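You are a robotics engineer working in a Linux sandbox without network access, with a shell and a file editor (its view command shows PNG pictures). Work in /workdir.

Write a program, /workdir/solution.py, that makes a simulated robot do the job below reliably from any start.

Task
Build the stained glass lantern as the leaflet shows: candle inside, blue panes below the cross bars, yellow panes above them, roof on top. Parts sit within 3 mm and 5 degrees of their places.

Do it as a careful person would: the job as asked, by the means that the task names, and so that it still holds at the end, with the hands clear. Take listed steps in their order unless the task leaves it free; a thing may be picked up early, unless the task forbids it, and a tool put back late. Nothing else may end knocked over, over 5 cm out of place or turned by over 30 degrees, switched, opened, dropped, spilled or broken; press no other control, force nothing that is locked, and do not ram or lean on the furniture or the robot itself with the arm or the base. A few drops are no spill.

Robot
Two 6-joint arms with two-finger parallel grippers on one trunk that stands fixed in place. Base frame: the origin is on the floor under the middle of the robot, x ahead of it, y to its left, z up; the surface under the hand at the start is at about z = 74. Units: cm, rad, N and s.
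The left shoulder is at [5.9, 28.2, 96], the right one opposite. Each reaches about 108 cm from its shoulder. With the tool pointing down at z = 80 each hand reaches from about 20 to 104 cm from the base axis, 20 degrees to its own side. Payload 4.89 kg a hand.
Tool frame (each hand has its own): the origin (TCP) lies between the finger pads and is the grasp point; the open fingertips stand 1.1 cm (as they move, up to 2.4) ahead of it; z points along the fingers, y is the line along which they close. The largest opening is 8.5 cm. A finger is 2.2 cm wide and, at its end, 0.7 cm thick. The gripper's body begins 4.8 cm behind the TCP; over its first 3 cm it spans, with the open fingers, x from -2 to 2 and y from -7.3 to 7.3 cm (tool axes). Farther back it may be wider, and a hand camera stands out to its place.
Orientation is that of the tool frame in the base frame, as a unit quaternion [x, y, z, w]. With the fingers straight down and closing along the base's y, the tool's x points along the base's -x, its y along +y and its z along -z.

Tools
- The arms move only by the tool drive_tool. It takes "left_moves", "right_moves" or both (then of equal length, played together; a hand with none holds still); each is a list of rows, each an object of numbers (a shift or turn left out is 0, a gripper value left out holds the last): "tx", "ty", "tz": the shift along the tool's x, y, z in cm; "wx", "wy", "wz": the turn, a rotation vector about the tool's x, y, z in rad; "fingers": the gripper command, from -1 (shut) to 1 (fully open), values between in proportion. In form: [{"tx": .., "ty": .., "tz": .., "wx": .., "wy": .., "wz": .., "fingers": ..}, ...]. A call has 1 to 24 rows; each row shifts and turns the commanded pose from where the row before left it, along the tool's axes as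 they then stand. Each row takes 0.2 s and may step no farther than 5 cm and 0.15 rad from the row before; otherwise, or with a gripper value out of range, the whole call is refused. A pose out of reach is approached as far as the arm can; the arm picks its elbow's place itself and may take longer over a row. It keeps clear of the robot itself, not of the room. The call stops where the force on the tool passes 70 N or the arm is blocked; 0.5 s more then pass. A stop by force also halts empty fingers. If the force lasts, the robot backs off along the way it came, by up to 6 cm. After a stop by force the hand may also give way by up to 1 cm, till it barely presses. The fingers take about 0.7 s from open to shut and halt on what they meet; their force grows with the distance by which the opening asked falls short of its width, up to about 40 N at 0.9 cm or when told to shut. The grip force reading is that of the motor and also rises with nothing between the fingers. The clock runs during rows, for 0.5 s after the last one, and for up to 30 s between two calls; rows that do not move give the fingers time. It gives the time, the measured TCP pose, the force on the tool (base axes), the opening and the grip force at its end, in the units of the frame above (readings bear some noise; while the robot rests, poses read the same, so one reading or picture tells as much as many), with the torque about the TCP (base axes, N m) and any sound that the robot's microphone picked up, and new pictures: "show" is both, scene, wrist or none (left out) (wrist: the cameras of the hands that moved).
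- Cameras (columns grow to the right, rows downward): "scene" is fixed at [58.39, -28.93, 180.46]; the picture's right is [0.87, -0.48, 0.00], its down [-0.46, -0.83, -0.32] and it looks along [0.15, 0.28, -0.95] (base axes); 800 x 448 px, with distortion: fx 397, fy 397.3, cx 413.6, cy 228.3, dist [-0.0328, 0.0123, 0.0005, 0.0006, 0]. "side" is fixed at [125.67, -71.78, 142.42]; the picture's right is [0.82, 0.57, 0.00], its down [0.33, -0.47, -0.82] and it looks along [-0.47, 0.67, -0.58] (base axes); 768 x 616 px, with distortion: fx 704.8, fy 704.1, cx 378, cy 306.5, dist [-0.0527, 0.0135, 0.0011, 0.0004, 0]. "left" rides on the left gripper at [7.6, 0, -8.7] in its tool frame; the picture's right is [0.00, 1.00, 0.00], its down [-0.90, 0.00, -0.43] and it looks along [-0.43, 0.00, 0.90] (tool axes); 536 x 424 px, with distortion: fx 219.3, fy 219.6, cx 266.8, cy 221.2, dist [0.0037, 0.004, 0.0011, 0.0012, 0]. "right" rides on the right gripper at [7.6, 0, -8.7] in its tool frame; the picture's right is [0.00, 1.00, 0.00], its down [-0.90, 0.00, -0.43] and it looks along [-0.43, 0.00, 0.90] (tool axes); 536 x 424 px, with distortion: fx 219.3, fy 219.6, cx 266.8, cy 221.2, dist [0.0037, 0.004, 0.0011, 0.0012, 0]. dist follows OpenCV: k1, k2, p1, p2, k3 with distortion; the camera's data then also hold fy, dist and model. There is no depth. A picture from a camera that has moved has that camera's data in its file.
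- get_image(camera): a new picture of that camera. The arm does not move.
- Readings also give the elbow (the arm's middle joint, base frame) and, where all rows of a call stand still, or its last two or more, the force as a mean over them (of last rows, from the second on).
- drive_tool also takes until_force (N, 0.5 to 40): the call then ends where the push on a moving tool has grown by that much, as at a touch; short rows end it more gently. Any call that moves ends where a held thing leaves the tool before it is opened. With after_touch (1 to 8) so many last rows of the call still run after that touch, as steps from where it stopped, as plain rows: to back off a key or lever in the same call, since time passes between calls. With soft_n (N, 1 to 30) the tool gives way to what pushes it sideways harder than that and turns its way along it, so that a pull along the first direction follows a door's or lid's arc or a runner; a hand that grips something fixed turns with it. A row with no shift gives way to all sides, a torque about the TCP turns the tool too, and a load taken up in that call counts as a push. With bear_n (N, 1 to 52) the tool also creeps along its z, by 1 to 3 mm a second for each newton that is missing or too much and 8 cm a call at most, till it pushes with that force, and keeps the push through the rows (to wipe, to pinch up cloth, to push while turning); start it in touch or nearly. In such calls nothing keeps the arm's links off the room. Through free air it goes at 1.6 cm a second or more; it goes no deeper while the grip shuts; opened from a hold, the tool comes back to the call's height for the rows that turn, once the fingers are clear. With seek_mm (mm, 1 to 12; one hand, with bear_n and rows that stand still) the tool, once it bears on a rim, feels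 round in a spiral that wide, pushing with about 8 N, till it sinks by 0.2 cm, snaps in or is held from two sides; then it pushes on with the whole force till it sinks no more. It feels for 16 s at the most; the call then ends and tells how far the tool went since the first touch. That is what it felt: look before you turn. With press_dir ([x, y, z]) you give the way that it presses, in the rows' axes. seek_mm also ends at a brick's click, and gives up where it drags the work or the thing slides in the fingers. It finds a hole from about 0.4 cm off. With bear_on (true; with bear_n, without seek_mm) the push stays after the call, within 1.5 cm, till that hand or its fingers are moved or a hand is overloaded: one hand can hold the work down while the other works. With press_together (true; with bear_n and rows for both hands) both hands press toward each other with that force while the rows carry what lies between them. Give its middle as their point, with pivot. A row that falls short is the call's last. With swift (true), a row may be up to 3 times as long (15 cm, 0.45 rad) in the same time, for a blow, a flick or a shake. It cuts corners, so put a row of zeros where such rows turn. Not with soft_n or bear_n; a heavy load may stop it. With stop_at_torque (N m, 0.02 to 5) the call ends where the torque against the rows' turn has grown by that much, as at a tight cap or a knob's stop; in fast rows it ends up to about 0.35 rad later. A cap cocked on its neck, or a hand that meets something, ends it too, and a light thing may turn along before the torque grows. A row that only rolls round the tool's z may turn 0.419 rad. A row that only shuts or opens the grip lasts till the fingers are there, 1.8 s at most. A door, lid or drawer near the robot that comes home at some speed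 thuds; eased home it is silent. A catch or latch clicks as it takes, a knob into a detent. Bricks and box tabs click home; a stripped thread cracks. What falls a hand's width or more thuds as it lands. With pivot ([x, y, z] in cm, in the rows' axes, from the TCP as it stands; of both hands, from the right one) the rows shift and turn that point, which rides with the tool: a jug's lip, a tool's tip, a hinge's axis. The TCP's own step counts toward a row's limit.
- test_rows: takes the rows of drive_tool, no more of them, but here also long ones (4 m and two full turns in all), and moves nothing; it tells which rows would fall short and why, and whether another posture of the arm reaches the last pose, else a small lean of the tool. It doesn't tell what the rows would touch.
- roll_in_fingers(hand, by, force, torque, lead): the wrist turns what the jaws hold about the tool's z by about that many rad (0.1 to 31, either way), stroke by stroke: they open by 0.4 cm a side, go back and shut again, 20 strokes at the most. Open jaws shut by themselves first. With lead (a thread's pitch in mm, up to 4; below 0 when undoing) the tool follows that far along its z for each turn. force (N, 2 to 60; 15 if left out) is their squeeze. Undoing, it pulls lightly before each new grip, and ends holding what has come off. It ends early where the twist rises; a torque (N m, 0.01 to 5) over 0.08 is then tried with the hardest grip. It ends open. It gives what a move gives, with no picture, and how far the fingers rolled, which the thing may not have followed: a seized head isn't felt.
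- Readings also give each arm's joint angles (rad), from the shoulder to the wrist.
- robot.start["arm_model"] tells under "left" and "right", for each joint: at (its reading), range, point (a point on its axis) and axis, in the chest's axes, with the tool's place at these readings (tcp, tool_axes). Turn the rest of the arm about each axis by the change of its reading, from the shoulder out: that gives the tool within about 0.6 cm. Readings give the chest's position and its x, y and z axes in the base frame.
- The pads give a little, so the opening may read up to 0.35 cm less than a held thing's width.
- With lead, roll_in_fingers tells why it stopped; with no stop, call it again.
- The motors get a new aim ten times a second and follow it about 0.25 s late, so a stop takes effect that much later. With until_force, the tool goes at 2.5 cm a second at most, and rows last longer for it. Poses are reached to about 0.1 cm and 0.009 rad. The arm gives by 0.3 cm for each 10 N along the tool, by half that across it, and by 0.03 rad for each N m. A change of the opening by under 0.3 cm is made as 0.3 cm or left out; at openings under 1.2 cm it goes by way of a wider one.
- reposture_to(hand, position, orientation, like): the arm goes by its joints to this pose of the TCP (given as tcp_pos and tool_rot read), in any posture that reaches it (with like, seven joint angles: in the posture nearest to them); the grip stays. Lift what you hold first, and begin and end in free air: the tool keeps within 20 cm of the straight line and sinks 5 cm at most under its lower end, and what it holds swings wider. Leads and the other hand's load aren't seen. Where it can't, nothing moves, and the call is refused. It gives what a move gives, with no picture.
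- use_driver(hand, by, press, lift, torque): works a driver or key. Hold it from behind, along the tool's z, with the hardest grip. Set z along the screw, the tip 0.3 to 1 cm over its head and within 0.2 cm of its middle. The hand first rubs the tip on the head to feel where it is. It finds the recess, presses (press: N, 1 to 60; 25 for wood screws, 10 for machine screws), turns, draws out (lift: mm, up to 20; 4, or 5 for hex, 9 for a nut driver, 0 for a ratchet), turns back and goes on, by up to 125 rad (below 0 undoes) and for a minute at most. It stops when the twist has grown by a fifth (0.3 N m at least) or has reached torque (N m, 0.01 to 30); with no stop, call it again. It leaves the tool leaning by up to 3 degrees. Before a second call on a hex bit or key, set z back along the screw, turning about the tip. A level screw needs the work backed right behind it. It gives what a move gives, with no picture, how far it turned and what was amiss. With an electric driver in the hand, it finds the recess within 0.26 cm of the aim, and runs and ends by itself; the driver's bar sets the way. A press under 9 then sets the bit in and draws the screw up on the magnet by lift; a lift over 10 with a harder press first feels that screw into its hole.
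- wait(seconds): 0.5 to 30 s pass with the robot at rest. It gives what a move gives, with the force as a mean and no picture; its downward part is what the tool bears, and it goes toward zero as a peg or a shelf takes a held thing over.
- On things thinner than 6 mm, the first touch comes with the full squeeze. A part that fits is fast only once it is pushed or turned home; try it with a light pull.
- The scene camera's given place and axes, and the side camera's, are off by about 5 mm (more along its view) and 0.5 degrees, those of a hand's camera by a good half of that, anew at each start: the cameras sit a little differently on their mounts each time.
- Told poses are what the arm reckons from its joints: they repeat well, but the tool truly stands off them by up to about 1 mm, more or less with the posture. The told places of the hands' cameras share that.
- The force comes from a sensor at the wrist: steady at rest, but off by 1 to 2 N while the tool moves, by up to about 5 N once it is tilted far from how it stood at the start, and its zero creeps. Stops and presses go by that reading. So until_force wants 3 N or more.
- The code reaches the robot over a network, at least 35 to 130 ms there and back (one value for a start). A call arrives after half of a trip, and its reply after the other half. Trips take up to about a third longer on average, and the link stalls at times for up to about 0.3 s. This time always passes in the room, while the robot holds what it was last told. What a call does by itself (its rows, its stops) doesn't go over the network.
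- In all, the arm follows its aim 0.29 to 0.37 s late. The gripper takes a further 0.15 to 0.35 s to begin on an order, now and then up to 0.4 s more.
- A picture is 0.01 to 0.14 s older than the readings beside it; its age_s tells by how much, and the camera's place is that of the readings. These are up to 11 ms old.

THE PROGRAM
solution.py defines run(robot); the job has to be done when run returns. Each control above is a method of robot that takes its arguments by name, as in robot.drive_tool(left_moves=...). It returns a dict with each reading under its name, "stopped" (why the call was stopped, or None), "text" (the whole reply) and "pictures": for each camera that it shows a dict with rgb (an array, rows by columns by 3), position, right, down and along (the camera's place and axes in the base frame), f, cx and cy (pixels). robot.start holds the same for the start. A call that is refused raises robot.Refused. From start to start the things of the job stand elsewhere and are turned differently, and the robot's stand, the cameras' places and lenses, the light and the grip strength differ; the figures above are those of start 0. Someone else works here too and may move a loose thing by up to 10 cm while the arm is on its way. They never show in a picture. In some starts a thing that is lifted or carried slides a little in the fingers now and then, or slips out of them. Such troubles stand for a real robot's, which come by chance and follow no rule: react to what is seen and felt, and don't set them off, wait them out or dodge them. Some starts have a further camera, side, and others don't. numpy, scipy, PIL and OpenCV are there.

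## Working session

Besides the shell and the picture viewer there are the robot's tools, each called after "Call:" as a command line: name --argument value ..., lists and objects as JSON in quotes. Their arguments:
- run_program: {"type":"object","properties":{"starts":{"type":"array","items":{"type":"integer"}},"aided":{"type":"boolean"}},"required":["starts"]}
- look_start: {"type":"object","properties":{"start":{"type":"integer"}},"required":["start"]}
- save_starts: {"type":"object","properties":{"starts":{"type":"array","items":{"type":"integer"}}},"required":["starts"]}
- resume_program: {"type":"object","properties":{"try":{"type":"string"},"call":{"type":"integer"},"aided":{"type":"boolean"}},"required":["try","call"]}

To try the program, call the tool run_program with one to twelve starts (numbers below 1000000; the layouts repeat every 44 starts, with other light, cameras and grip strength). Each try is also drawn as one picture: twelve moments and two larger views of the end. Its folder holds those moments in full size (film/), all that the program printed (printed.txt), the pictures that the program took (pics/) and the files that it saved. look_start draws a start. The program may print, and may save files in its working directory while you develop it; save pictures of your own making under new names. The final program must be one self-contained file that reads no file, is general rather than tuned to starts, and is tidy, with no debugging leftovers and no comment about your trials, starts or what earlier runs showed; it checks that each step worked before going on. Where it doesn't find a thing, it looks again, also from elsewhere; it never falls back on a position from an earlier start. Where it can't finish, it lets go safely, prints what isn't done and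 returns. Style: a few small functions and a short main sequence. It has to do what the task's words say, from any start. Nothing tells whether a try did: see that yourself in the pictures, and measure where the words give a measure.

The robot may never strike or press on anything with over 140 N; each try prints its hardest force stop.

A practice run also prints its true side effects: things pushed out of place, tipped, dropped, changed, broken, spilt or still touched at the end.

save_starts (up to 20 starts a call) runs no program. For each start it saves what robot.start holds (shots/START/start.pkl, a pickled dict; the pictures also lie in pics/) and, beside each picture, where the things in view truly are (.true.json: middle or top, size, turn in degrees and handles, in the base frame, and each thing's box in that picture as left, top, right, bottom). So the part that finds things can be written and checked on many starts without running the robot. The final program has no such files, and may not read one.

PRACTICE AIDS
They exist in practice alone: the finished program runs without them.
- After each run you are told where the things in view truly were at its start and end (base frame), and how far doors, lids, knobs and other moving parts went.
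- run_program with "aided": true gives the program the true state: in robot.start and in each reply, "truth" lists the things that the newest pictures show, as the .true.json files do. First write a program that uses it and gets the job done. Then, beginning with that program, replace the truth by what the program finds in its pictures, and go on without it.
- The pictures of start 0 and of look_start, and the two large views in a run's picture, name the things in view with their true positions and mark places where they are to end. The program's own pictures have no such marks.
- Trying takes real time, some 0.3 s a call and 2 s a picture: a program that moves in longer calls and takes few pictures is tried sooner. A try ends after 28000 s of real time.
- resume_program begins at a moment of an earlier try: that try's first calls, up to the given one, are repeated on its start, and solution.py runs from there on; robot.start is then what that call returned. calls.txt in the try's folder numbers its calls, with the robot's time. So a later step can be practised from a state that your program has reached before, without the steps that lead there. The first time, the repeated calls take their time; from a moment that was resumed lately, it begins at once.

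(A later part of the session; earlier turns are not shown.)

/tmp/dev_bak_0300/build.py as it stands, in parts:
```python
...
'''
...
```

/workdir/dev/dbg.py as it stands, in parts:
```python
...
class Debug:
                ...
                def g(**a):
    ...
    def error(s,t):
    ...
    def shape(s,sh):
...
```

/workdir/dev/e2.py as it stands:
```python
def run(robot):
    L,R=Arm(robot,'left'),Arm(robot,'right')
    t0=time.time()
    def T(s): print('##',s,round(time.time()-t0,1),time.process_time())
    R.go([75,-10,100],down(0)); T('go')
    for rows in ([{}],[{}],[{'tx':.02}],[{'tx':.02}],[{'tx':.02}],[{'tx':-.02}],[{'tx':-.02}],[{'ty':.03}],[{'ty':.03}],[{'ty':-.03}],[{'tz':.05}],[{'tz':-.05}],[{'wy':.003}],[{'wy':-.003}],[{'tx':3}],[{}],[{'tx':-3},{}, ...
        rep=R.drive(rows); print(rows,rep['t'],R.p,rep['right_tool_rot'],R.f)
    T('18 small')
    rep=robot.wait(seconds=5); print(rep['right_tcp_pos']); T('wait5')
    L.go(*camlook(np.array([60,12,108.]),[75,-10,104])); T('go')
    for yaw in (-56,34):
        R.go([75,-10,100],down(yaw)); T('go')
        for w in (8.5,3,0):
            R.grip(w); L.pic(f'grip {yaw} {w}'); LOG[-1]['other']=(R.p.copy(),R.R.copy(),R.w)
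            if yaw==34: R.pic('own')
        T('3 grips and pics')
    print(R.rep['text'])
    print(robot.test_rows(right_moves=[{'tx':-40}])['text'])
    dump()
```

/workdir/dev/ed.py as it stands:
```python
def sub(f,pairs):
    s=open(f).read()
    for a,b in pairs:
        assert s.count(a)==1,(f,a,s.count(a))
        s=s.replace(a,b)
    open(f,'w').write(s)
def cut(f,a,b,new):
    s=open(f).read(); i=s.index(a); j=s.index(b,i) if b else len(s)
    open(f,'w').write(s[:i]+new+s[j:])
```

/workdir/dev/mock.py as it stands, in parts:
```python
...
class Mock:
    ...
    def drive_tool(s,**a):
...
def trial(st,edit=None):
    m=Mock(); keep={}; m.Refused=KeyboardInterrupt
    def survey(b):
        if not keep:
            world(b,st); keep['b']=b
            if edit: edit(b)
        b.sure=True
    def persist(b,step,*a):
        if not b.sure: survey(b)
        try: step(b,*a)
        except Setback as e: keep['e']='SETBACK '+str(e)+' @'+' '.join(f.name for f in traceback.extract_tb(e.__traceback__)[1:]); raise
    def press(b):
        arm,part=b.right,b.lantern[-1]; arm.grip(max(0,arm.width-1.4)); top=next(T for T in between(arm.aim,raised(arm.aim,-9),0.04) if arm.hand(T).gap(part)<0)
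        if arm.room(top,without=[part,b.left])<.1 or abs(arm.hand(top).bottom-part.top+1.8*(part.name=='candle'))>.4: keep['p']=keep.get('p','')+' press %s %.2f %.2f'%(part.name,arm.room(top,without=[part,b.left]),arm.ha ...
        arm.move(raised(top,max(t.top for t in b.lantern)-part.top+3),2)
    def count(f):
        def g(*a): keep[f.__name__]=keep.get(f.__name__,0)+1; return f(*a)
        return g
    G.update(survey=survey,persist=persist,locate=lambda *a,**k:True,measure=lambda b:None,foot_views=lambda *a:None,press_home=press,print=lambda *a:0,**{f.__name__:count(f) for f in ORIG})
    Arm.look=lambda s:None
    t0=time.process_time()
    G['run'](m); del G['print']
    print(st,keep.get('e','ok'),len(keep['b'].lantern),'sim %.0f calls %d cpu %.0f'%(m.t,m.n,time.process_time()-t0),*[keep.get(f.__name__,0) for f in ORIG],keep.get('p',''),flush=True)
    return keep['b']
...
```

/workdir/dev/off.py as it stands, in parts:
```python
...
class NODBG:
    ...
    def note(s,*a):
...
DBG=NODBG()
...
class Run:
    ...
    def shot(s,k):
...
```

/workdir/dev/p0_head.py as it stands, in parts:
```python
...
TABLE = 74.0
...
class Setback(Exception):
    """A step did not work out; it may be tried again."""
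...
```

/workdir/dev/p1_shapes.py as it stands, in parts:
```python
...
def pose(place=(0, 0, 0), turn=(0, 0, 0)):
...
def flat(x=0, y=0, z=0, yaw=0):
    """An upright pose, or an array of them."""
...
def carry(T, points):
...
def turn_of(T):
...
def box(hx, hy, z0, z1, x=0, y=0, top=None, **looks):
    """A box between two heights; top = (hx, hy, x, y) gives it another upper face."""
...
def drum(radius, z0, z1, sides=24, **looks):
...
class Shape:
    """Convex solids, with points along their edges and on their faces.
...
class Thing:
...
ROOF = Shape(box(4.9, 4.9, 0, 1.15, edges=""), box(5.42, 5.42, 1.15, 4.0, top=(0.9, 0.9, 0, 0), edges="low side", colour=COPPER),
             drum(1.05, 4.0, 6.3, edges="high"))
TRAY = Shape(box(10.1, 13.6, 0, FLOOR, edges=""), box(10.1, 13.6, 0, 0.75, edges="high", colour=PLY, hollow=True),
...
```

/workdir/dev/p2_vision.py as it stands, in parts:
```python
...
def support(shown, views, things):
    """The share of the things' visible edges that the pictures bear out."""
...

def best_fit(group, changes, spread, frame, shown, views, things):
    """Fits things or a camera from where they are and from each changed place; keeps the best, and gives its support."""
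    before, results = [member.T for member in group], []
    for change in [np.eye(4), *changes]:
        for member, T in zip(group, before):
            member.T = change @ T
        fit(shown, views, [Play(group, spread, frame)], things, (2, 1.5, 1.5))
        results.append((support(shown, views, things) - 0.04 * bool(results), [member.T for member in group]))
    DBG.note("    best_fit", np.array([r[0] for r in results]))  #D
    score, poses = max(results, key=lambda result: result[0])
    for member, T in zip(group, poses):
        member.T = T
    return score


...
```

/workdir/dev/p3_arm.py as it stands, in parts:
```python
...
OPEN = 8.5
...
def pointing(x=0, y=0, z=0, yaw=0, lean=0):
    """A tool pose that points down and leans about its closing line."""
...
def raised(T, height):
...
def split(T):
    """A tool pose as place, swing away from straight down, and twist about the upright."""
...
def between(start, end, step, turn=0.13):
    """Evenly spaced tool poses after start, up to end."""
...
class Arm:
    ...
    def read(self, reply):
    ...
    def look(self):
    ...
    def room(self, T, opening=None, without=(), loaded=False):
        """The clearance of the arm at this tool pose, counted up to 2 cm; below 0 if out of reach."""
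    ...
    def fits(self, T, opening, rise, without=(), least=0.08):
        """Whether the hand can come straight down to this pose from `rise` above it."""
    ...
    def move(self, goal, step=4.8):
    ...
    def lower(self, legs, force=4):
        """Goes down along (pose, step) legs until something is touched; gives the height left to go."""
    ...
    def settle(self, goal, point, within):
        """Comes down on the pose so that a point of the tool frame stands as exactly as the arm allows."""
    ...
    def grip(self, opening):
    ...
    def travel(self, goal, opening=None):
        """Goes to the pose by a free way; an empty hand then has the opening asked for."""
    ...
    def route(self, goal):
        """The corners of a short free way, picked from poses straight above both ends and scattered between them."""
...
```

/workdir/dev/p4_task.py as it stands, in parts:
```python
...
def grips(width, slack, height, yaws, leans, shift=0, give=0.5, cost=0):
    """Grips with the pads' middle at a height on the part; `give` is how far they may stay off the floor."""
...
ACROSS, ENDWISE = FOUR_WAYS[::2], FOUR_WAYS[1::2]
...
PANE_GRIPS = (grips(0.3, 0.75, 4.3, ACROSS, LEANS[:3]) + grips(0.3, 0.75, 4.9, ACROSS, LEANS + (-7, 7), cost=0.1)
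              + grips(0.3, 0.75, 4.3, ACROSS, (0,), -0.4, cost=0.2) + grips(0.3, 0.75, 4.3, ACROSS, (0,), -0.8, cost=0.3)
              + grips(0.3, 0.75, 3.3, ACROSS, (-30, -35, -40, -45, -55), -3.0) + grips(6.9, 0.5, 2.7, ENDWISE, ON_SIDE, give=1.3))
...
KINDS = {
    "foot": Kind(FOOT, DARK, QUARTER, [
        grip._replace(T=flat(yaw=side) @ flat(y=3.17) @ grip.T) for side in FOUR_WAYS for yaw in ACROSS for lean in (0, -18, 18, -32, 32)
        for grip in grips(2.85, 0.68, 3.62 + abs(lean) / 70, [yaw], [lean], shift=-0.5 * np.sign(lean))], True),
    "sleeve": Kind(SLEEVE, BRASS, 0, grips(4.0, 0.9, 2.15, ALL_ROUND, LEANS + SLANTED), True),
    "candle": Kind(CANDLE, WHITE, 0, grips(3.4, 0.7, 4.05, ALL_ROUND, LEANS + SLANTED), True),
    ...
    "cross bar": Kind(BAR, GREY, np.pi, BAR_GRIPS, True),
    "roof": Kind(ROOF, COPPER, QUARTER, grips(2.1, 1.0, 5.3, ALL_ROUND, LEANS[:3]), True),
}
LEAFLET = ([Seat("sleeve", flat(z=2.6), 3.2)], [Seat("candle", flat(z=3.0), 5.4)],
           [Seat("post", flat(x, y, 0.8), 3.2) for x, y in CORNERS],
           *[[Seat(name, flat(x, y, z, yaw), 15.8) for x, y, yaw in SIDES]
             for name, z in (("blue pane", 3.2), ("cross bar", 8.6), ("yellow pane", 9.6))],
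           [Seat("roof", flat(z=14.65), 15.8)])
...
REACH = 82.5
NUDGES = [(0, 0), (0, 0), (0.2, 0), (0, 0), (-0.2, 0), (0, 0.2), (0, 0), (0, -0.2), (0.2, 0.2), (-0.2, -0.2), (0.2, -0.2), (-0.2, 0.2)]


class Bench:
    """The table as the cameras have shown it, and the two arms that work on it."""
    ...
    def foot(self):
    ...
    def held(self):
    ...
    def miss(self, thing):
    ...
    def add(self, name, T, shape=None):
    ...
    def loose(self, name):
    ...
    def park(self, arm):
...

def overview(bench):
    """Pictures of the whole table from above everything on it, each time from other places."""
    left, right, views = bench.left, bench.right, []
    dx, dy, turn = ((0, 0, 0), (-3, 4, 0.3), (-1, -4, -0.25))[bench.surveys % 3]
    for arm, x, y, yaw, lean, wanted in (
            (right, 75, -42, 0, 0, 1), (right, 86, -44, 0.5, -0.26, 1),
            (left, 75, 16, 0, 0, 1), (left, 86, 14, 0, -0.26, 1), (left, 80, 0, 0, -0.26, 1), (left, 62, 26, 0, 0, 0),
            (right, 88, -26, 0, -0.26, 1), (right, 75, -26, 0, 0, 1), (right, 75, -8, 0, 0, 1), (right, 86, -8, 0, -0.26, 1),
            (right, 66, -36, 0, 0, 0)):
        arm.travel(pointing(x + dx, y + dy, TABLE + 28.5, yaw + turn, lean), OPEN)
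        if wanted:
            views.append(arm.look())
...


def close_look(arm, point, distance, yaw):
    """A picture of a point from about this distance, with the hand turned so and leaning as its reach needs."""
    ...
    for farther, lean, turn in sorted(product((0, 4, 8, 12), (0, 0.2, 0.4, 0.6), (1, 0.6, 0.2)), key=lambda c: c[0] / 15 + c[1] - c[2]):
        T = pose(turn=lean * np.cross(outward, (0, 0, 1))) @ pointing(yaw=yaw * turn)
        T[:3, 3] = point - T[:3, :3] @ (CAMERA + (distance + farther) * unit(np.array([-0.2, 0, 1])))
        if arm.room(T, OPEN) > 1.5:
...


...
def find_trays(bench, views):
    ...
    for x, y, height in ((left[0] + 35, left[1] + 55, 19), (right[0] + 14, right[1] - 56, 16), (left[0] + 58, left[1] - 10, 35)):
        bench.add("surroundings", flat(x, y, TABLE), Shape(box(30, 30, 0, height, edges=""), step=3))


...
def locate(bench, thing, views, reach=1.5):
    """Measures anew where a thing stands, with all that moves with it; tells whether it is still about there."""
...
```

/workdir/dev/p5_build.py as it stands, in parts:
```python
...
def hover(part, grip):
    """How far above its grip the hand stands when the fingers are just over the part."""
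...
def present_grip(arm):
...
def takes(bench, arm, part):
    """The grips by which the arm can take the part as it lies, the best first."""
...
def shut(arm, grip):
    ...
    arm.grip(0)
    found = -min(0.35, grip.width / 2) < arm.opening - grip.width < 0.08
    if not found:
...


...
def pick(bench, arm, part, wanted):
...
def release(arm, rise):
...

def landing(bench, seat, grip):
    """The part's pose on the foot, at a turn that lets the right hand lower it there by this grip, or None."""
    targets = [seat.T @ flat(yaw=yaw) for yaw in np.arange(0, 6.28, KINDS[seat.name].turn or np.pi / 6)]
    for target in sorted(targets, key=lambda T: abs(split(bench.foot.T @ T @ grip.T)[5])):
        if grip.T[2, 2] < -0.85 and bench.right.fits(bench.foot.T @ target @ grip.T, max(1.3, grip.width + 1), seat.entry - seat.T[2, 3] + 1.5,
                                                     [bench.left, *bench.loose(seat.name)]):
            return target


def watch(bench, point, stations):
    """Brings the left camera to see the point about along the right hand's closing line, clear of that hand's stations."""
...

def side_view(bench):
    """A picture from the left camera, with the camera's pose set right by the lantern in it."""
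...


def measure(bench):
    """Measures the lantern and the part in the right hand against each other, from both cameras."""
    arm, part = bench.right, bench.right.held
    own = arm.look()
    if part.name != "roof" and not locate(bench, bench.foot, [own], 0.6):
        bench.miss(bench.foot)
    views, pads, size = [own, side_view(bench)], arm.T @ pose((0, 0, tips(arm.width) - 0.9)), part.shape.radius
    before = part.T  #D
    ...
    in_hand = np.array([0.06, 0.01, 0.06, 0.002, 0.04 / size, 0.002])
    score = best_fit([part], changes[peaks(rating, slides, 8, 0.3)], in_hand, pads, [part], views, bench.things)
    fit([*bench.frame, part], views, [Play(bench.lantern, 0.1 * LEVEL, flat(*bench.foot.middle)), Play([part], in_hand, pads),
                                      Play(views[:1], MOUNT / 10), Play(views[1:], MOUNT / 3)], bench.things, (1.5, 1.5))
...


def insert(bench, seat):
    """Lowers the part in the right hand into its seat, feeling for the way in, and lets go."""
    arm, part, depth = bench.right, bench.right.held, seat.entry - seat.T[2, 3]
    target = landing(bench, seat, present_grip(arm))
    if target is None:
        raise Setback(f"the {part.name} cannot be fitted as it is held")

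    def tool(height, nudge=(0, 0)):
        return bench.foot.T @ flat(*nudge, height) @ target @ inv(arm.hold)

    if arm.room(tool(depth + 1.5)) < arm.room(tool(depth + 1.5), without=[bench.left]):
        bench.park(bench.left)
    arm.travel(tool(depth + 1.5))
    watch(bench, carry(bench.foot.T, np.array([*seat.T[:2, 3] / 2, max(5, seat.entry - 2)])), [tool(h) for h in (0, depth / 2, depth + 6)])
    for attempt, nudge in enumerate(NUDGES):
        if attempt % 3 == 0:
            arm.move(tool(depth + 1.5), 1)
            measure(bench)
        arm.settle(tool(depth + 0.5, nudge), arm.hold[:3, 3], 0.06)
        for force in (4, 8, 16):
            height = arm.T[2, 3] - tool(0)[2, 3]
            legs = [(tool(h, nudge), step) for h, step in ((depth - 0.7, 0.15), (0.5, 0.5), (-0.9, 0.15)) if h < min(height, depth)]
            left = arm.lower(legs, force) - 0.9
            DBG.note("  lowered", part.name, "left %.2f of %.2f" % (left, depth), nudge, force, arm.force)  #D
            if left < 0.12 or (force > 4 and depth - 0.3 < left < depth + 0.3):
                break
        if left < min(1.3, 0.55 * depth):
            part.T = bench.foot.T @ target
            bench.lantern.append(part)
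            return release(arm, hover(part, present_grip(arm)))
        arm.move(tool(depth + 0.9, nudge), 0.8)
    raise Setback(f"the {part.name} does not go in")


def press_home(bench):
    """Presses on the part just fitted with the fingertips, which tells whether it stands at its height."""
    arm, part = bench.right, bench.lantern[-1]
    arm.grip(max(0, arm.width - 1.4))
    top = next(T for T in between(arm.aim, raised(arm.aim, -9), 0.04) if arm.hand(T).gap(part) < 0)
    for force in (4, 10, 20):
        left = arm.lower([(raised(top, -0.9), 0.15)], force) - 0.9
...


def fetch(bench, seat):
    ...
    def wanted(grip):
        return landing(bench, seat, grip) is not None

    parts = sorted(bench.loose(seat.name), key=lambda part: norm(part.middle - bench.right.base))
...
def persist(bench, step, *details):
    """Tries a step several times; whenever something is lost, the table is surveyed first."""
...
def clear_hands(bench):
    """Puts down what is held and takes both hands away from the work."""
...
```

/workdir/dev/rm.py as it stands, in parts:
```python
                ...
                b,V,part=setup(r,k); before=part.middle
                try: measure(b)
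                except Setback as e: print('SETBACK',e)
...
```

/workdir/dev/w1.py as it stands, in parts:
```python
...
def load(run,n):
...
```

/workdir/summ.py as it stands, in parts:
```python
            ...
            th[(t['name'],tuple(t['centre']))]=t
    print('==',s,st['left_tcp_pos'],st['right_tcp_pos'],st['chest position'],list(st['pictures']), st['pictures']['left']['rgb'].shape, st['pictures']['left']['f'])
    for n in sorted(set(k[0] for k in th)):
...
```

View /tmp/a.png

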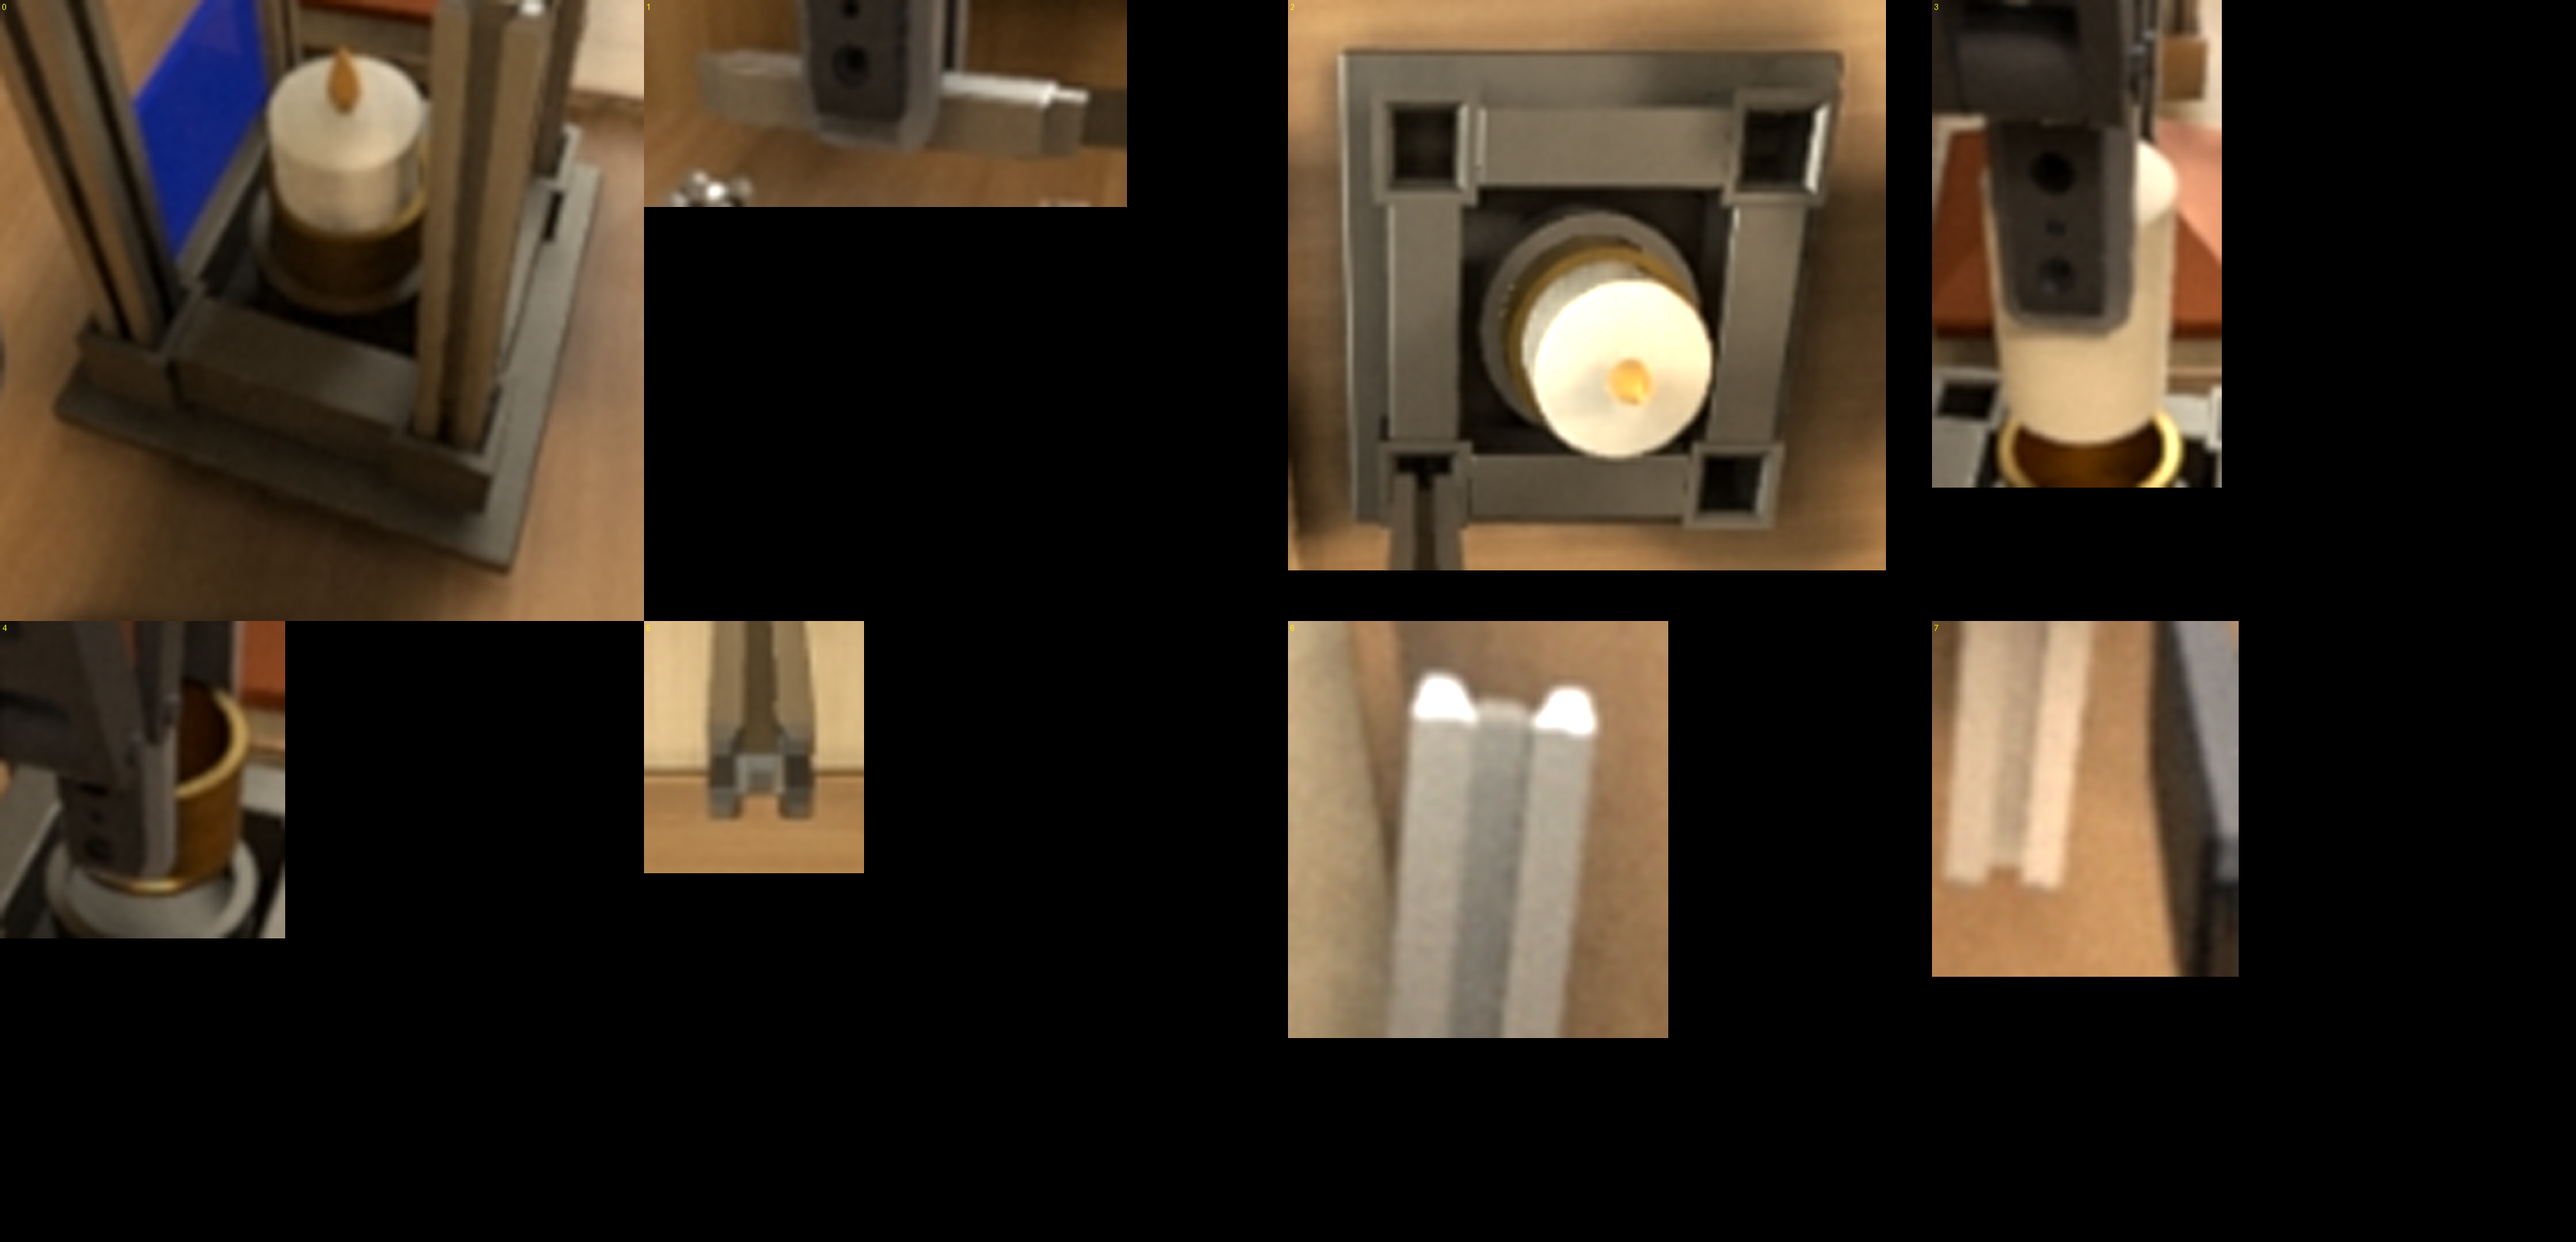

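```bash
cd /workdir/dev; cp -r /workdir/dev /tmp/dev_bak_0530 2>/dev/null; cat > /tmp/e1.py <<'EOF'
from ed import *
sub('p1_shapes.py',[('drum(1.05, 4.0, 6.3, edges="high")','drum(1.1, 4.0, 6.3, edges="high")')])
sub('p2_vision.py',[('''def best_fit(group, changes, spread, frame, shown, views, things):
    """Fits things or a camera from where they are and from each changed place; keeps the best, and gives its support."""
''','''def best_fit(group, changes, spread, frame, shown, views, things, doubt=0.04):
    """Fits things or a camera from where they are and, with some doubt, from changed places; keeps the best, and gives its support."""
'''),('- 0.04 * bool(results)','- doubt * bool(results)')])
sub('p4_task.py',[('grips(2.1, 1.0, 5.3','grips(2.2, 1.0, 5.3'),
('''NUDGES = [(0, 0), (0, 0), (0.2, 0), (0, 0), (-0.2, 0), (0, 0.2), (0, 0), (0, -0.2), (0.2, 0.2), (-0.2, -0.2), (0.2, -0.2), (-0.2, 0.2)]
''','''TRIES = (((-0.3, 0.5), 0.09, [(0, 0), (0.2, 0), (-0.2, 0)]),  # how the hand is turned to be measured, the doubt in slides, nudges
         ((0.4, 0.6), 0.04, [(0, 0), (0, 0.2), (0, -0.2), (0.45, 0), (-0.45, 0)]),
         ((-0.4, -0.2), 0, [(0, 0), (0.2, 0.2), (-0.2, -0.2), (0.2, -0.2), (-0.2, 0.2), (0.45, 0), (-0.45, 0)]))
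'''),
(''' + grips(0.3, 0.75, 4.3, ACROSS, (0,), -0.8, cost=0.3)''',''' + grips(0.3, 0.75, 4.9, ACROSS, (0,), -0.5, cost=0.3)''')])
sub('p5_build.py',[('grip.width < 0.08','grip.width < 0.15'),
('''def landing(bench, seat, grip):
    """The part's pose on the foot, at a turn that lets the right hand lower it there by this grip, or None."""
    targets = [seat.T @ flat(yaw=yaw) for yaw in np.arange(0, 6.28, KINDS[seat.name].turn or np.pi / 6)]
    for target in sorted(targets, key=lambda T: abs(split(bench.foot.T @ T @ grip.T)[5])):
        if grip.T[2, 2] < -0.85 and bench.right.fits(bench.foot.T @ target @ grip.T, max(1.3, grip.width + 1), seat.entry - seat.T[2, 3] + 1.5,
                                                     [bench.left, *bench.loose(seat.name)]):
            return target
''','''def landing(bench, seat, grip, errors=(0,), least=0.08):
    """The part's pose on the foot, at a turn that lets the right hand lower it there by this grip, or None."""
    targets = [seat.T @ flat(yaw=yaw) for yaw in np.arange(0, 6.28, KINDS[seat.name].turn or np.pi / 6)]
    for target in sorted(targets, key=lambda T: abs(split(bench.foot.T @ T @ grip.T)[5])):
        if grip.T[2, 2] < -0.85 and all(
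                bench.right.fits(bench.foot.T @ target @ grip.T @ pose((error, 0, 0)), max(1.3, grip.width + 1),
                                 seat.entry - seat.T[2, 3] + 1.5, [bench.left, *bench.loose(seat.name)], least) for error in errors):
            return target
'''),
('''        return landing(bench, seat, grip) is not None
''','''        return landing(bench, seat, grip, (0,) if KINDS[seat.name].steady else (-0.3, 0.3)) is not None
'''),
('def measure(bench):','def measure(bench, doubt):'),
('in_hand, pads, [part], views, bench.things)\n','in_hand, pads, [part], views, bench.things, doubt)\n')])
cut('p5_build.py','def insert(','def press_home(','''def insert(bench, seat):
    """Lowers the part in the right hand into its seat, feeling for the way in, and lets go."""
    arm, part, depth = bench.right, bench.right.held, seat.entry - seat.T[2, 3]
    target = landing(bench, seat, present_grip(arm), least=-0.15)
    if target is None:
        raise Setback(f"the {part.name} cannot be fitted as it is held")

    def tool(height, nudge=(0, 0), turn=0):
        return bench.foot.T @ target @ flat(z=height, yaw=turn) @ inv(arm.hold) @ pose((*nudge, 0))

    for facing, doubt, nudges in TRIES:
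        twist = split(tool(0))[5]
        turns = np.linspace(np.clip(twist, *facing) - twist, 0, 4)
        turns *= all(arm.room(tool(depth + 1.5, turn=turn), without=[bench.left]) > 0.5 for turn in turns)
        stations = [tool(depth + 1.5, turn=turn) for turn in turns] + [tool(height) for height in (0, depth / 2, depth + 6)]
        if arm.room(stations[0]) < arm.room(stations[0], without=[bench.left]):
            bench.park(bench.left)
        arm.travel(stations[0])
        watch(bench, carry(bench.foot.T, np.array([*seat.T[:2, 3] / 2, max(5, seat.entry - 2)])), stations)
        measure(bench, doubt)
        if abs(turns[0]) > 0.3:
            arm.move(tool(depth + 1.5), 1)
            check_lantern(bench)
        for nudge in nudges:
            arm.settle(tool(depth + 0.5, nudge), arm.hold[:3, 3], 0.06)
            for force in (4, 8, 16):
                height = arm.T[2, 3] - tool(0)[2, 3]
                legs = [(tool(h, nudge), step) for h, step in ((depth - 0.7, 0.15), (0.5, 0.5), (-0.9, 0.15)) if h < min(height, depth)]
                left = arm.lower(legs, force) - 0.9
                DBG.note("  lowered", part.name, "left %.2f of %.2f" % (left, depth), nudge, force, arm.force)  #D
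                if left < 0.2 or (force > 4 and left > depth - 0.3):
                    break
            if left < min(1.3, 0.55 * depth):
                part.T = bench.foot.T @ target
                bench.lantern.append(part)
                return release(arm, hover(part, present_grip(arm)))
            arm.move(tool(depth + 0.9, nudge), 0.8)
    raise Setback(f"the {part.name} does not go in")


''')
sub('p5_build.py',[('''    own = arm.look()
    if part.name != "roof" and not locate(bench, bench.foot, [own], 0.6):
        bench.miss(bench.foot)
    views, pads, size = [own, side_view(bench)], arm.T''','''    views, pads, size = [check_lantern(bench), side_view(bench)], arm.T'''),
('''def side_view(bench):''','''def check_lantern(bench):
    """A picture from the right camera, by which the lantern's place is set right unless the roof hides it."""
    view = bench.right.look()
    if bench.right.held.name != "roof" and not locate(bench, bench.foot, [view], 0.6):
        bench.miss(bench.foot)
    return view


def side_view(bench):''')])
sub('mock.py',[('measure=lambda b:None','measure=lambda *a:None')])
sub('rm.py',[('try: measure(b)','try: measure(b,.09)')])
EOF
PYTHONPATH=. python /tmp/e1.py && python build.py && (timeout 560 python mock.py 2 3 4 5 7 9 > /tmp/m1.txt 2>&1 &  timeout 560 python mock.py 10 12 15 21 31 37 > /tmp/m2.txt 2>&1; wait); cat /tmp/m1.txt /tmp/m2.txt | cut -c1-220; ls /workdir/shots | wc -l
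```

```text
1497 lines
2 ok 20 sim 866 calls 406 cpu 37 5 1 
3 ok 20 sim 816 calls 387 cpu 36 5 0 
4 ok 20 sim 821 calls 390 cpu 34 3 2 
5 ok 20 sim 868 calls 404 cpu 42 6 0 
7 ok 20 sim 910 calls 438 cpu 44 9 0 
9 ok 20 sim 861 calls 407 cpu 41 5 1 
10 ok 20 sim 920 calls 442 cpu 45 8 1 
12 ok 20 sim 945 calls 454 cpu 53 7 2 
15 ok 20 sim 1029 calls 493 cpu 43 13 2 
21 ok 20 sim 922 calls 437 cpu 44 8 0 
31 ok 20 sim 982 calls 474 cpu 50 10 2 
37 ok 20 sim 997 calls 477 cpu 40 12 1 
40
```

```bash
cd /workdir/dev; cat > /tmp/e1.py <<'EOF'
from ed import *
sub('p5_build.py',[('def landing(bench, seat, grip, errors=(0,), least=0.08):','def landing(bench, seat, grip, errors=(0,), gaps=(0.08,)):'),
('    for target in sorted(targets, key','    for least, target in product(gaps, sorted(targets, key'),('@ grip.T)[5])):\n        if grip.T[2, 2]','@ grip.T)[5]))):\n        if grip.T[2, 2]'),
('present_grip(arm), least=-0.15)','present_grip(arm), gaps=(0.08, -0.15))')])
sub('p4_task.py',[('def close_look(arm, point, distance, yaw):','def close_look(arm, point, distance, yaw, slant=0):'),
('@ pointing(yaw=yaw * turn)','@ pointing(yaw=yaw * turn, lean=-slant)'),('np.array([-0.2, 0, 1])','np.array([-0.2 - slant, 0, 1])')])
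EOF
PYTHONPATH=. python /tmp/e1.py
python - <<'EOF'
import pickle
K={}
for s in range(40):
    d=pickle.load(open(f'/workdir/shots/{s}/start.pkl','rb')); K[s]=[round(float(x),2) for x in list(d['right_tcp_pos'])+list(d['left_tcp_pos'])]
print(len({tuple(v) for v in K.values()}))
open('/workdir/dev/keys.py','w').write('STARTS='+repr(K)+'''
def which(robot):
    p=np.r_[robot.start['right_tcp_pos'],robot.start['left_tcp_pos']]
    return min(STARTS,key=lambda s:norm(p-STARTS[s]))
''')
EOF
cat > e5_body.py <<'EOF'
_full=run
def drop(bench,seat,rnd):
    arm=bench.right; bench.park(bench.left)
    listed=lambda p: seat.name=='roof' or DBG.error(p)!=''
    parts=[p for p in bench.loose(seat.name) if listed(p)]
    wanted=lambda g: g.T[2,2]<-.9 and g.cost<2
    parts=[p for p in parts if any(map(wanted,takes(bench,arm,p)))]
    if not parts: return DBG.note('cannot',seat.name)
    part=parts[rnd.integers(len(parts))]; pick(bench,arm,part,wanted)
    tg=min((seat.T@flat(yaw=y) for y in np.arange(0,6.28,KINDS[seat.name].turn or .5)),key=lambda T:abs(split(bench.foot.T@T@inv(arm.hold))[5]))
    goal=bench.foot.T@tg@flat(z=seat.entry-seat.T[2,3]+1.5)@inv(arm.hold)
    P=[arm.aim]
    for T in arm.route(goal): P+=between(P[-1],T,3.5)
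    P=P[:25]; k=int((len(P)-1)*rnd.uniform(0.05,.75))
    rows=[dict(zip(("tx","ty","tz","wx","wy","wz"),map(float,(*s[:3,3],*turn_of(s))))) for s in (inv(a)@b for a,b in zip(P,P[1:]))]
    rows[k]['fingers']=2*(arm.width+1.5)/OPEN-1
    old=[x['centre'] for x in DBG.truth]
    arm.held=None; bench.things.remove(part)
    arm.read(arm.robot.drive_tool(right_moves=rows)); arm.aim=arm.T
    at=carry(P[min(k+2,len(P)-1)]@arm.hold,part.shape.middle); DBG.note('DROP',seat.name,'from',at,k,len(rows)); at[2]=TABLE+1
    arm.move(raised(arm.aim,max(2,TABLE+24-arm.aim[2,3])),2); arm.robot.wait(seconds=2)
    V=[close_look(arm,at,28,0)]
    c=[x for x in DBG.truth if x['name'].split()[-1]==seat.name.split()[-1] and min(norm(np.subtract(x['centre'],o)) for o in old)>.5]
    if c:
        x=min(c,key=lambda x:norm(x['centre']-at)); at=np.array(x['centre']); DBG.note('FELL',x)
    if at[2]<73: return
    if at[1]>5: bench.park(arm); arm=bench.left; V=[]
    for yaw,slant in ((-1.2,0),(-1.4,.25),(0,.25),(0,0),(1.2,0),(1.4,.25)):
        try: V.append(close_look(arm,at,18 if seat.name in('post','roof') else 15,yaw,slant))
        except Setback as e: DBG.note(e)
    mark=Thing(seat.name,part.shape,flat(*at)@pose(-part.shape.middle))
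    DBG.shot('fallen '+seat.name,V,[mark],bench)
    bench.add('surroundings',flat(*at[:2],TABLE),Shape(box(2,2,0,at[2]-TABLE+1.5,edges=""),step=1))
def run(robot):
    s=which(robot)
    if s in FULL: return _full(robot)
    bench=Bench(robot); rnd=np.random.default_rng(s); persist(bench,fetch_foot)
    seats=[seat for step in LEAFLET for seat in step]
    if s in BUILT:
        for seat in seats[:6]: persist(bench,install,seat)
    for i in ((6,7,10,11,14,15,18) if s in BUILT else (0,1,2,3,4,6,10,18)):
        try: drop(bench,seats[i],rnd)
        except Setback as e:
            DBG.note('SETBACK',e)
            if bench.right.held: clear_hands(bench)
    for arm in (bench.left,bench.right): bench.park(arm)
    DBG.shot('overview',overview(bench),[],bench)
FULL=(4,7,9,12); BUILT=(1,14,20)
EOF
cat keys.py e5_body.py > e5.py; python build.py e5.py
```

```text
40
1550 lines
```

```bash
cd /workdir/dev; python - <<'EOF'
from ed import *
sub('e5_body.py',[("DBG.error(p)!=''","'cross' not in seat.name and 'pane' not in seat.name or min(norm(x['centre']-p.middle) for x in arm.robot.start['truth'])<1"),
("old=[x['centre'] for x in DBG.truth]","old=[t.middle for t in bench.things if t is not part]+FELL"),
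("at=np.array(x['centre']);","at=np.array(x['centre']); FELL.append(at);"),(">.5]",">.7]"),("FULL=(4","FELL=[]; FULL=(4")])
EOF
cat keys.py e5_body.py > e5.py; python build.py e5.py
```

```text
1550 lines
```

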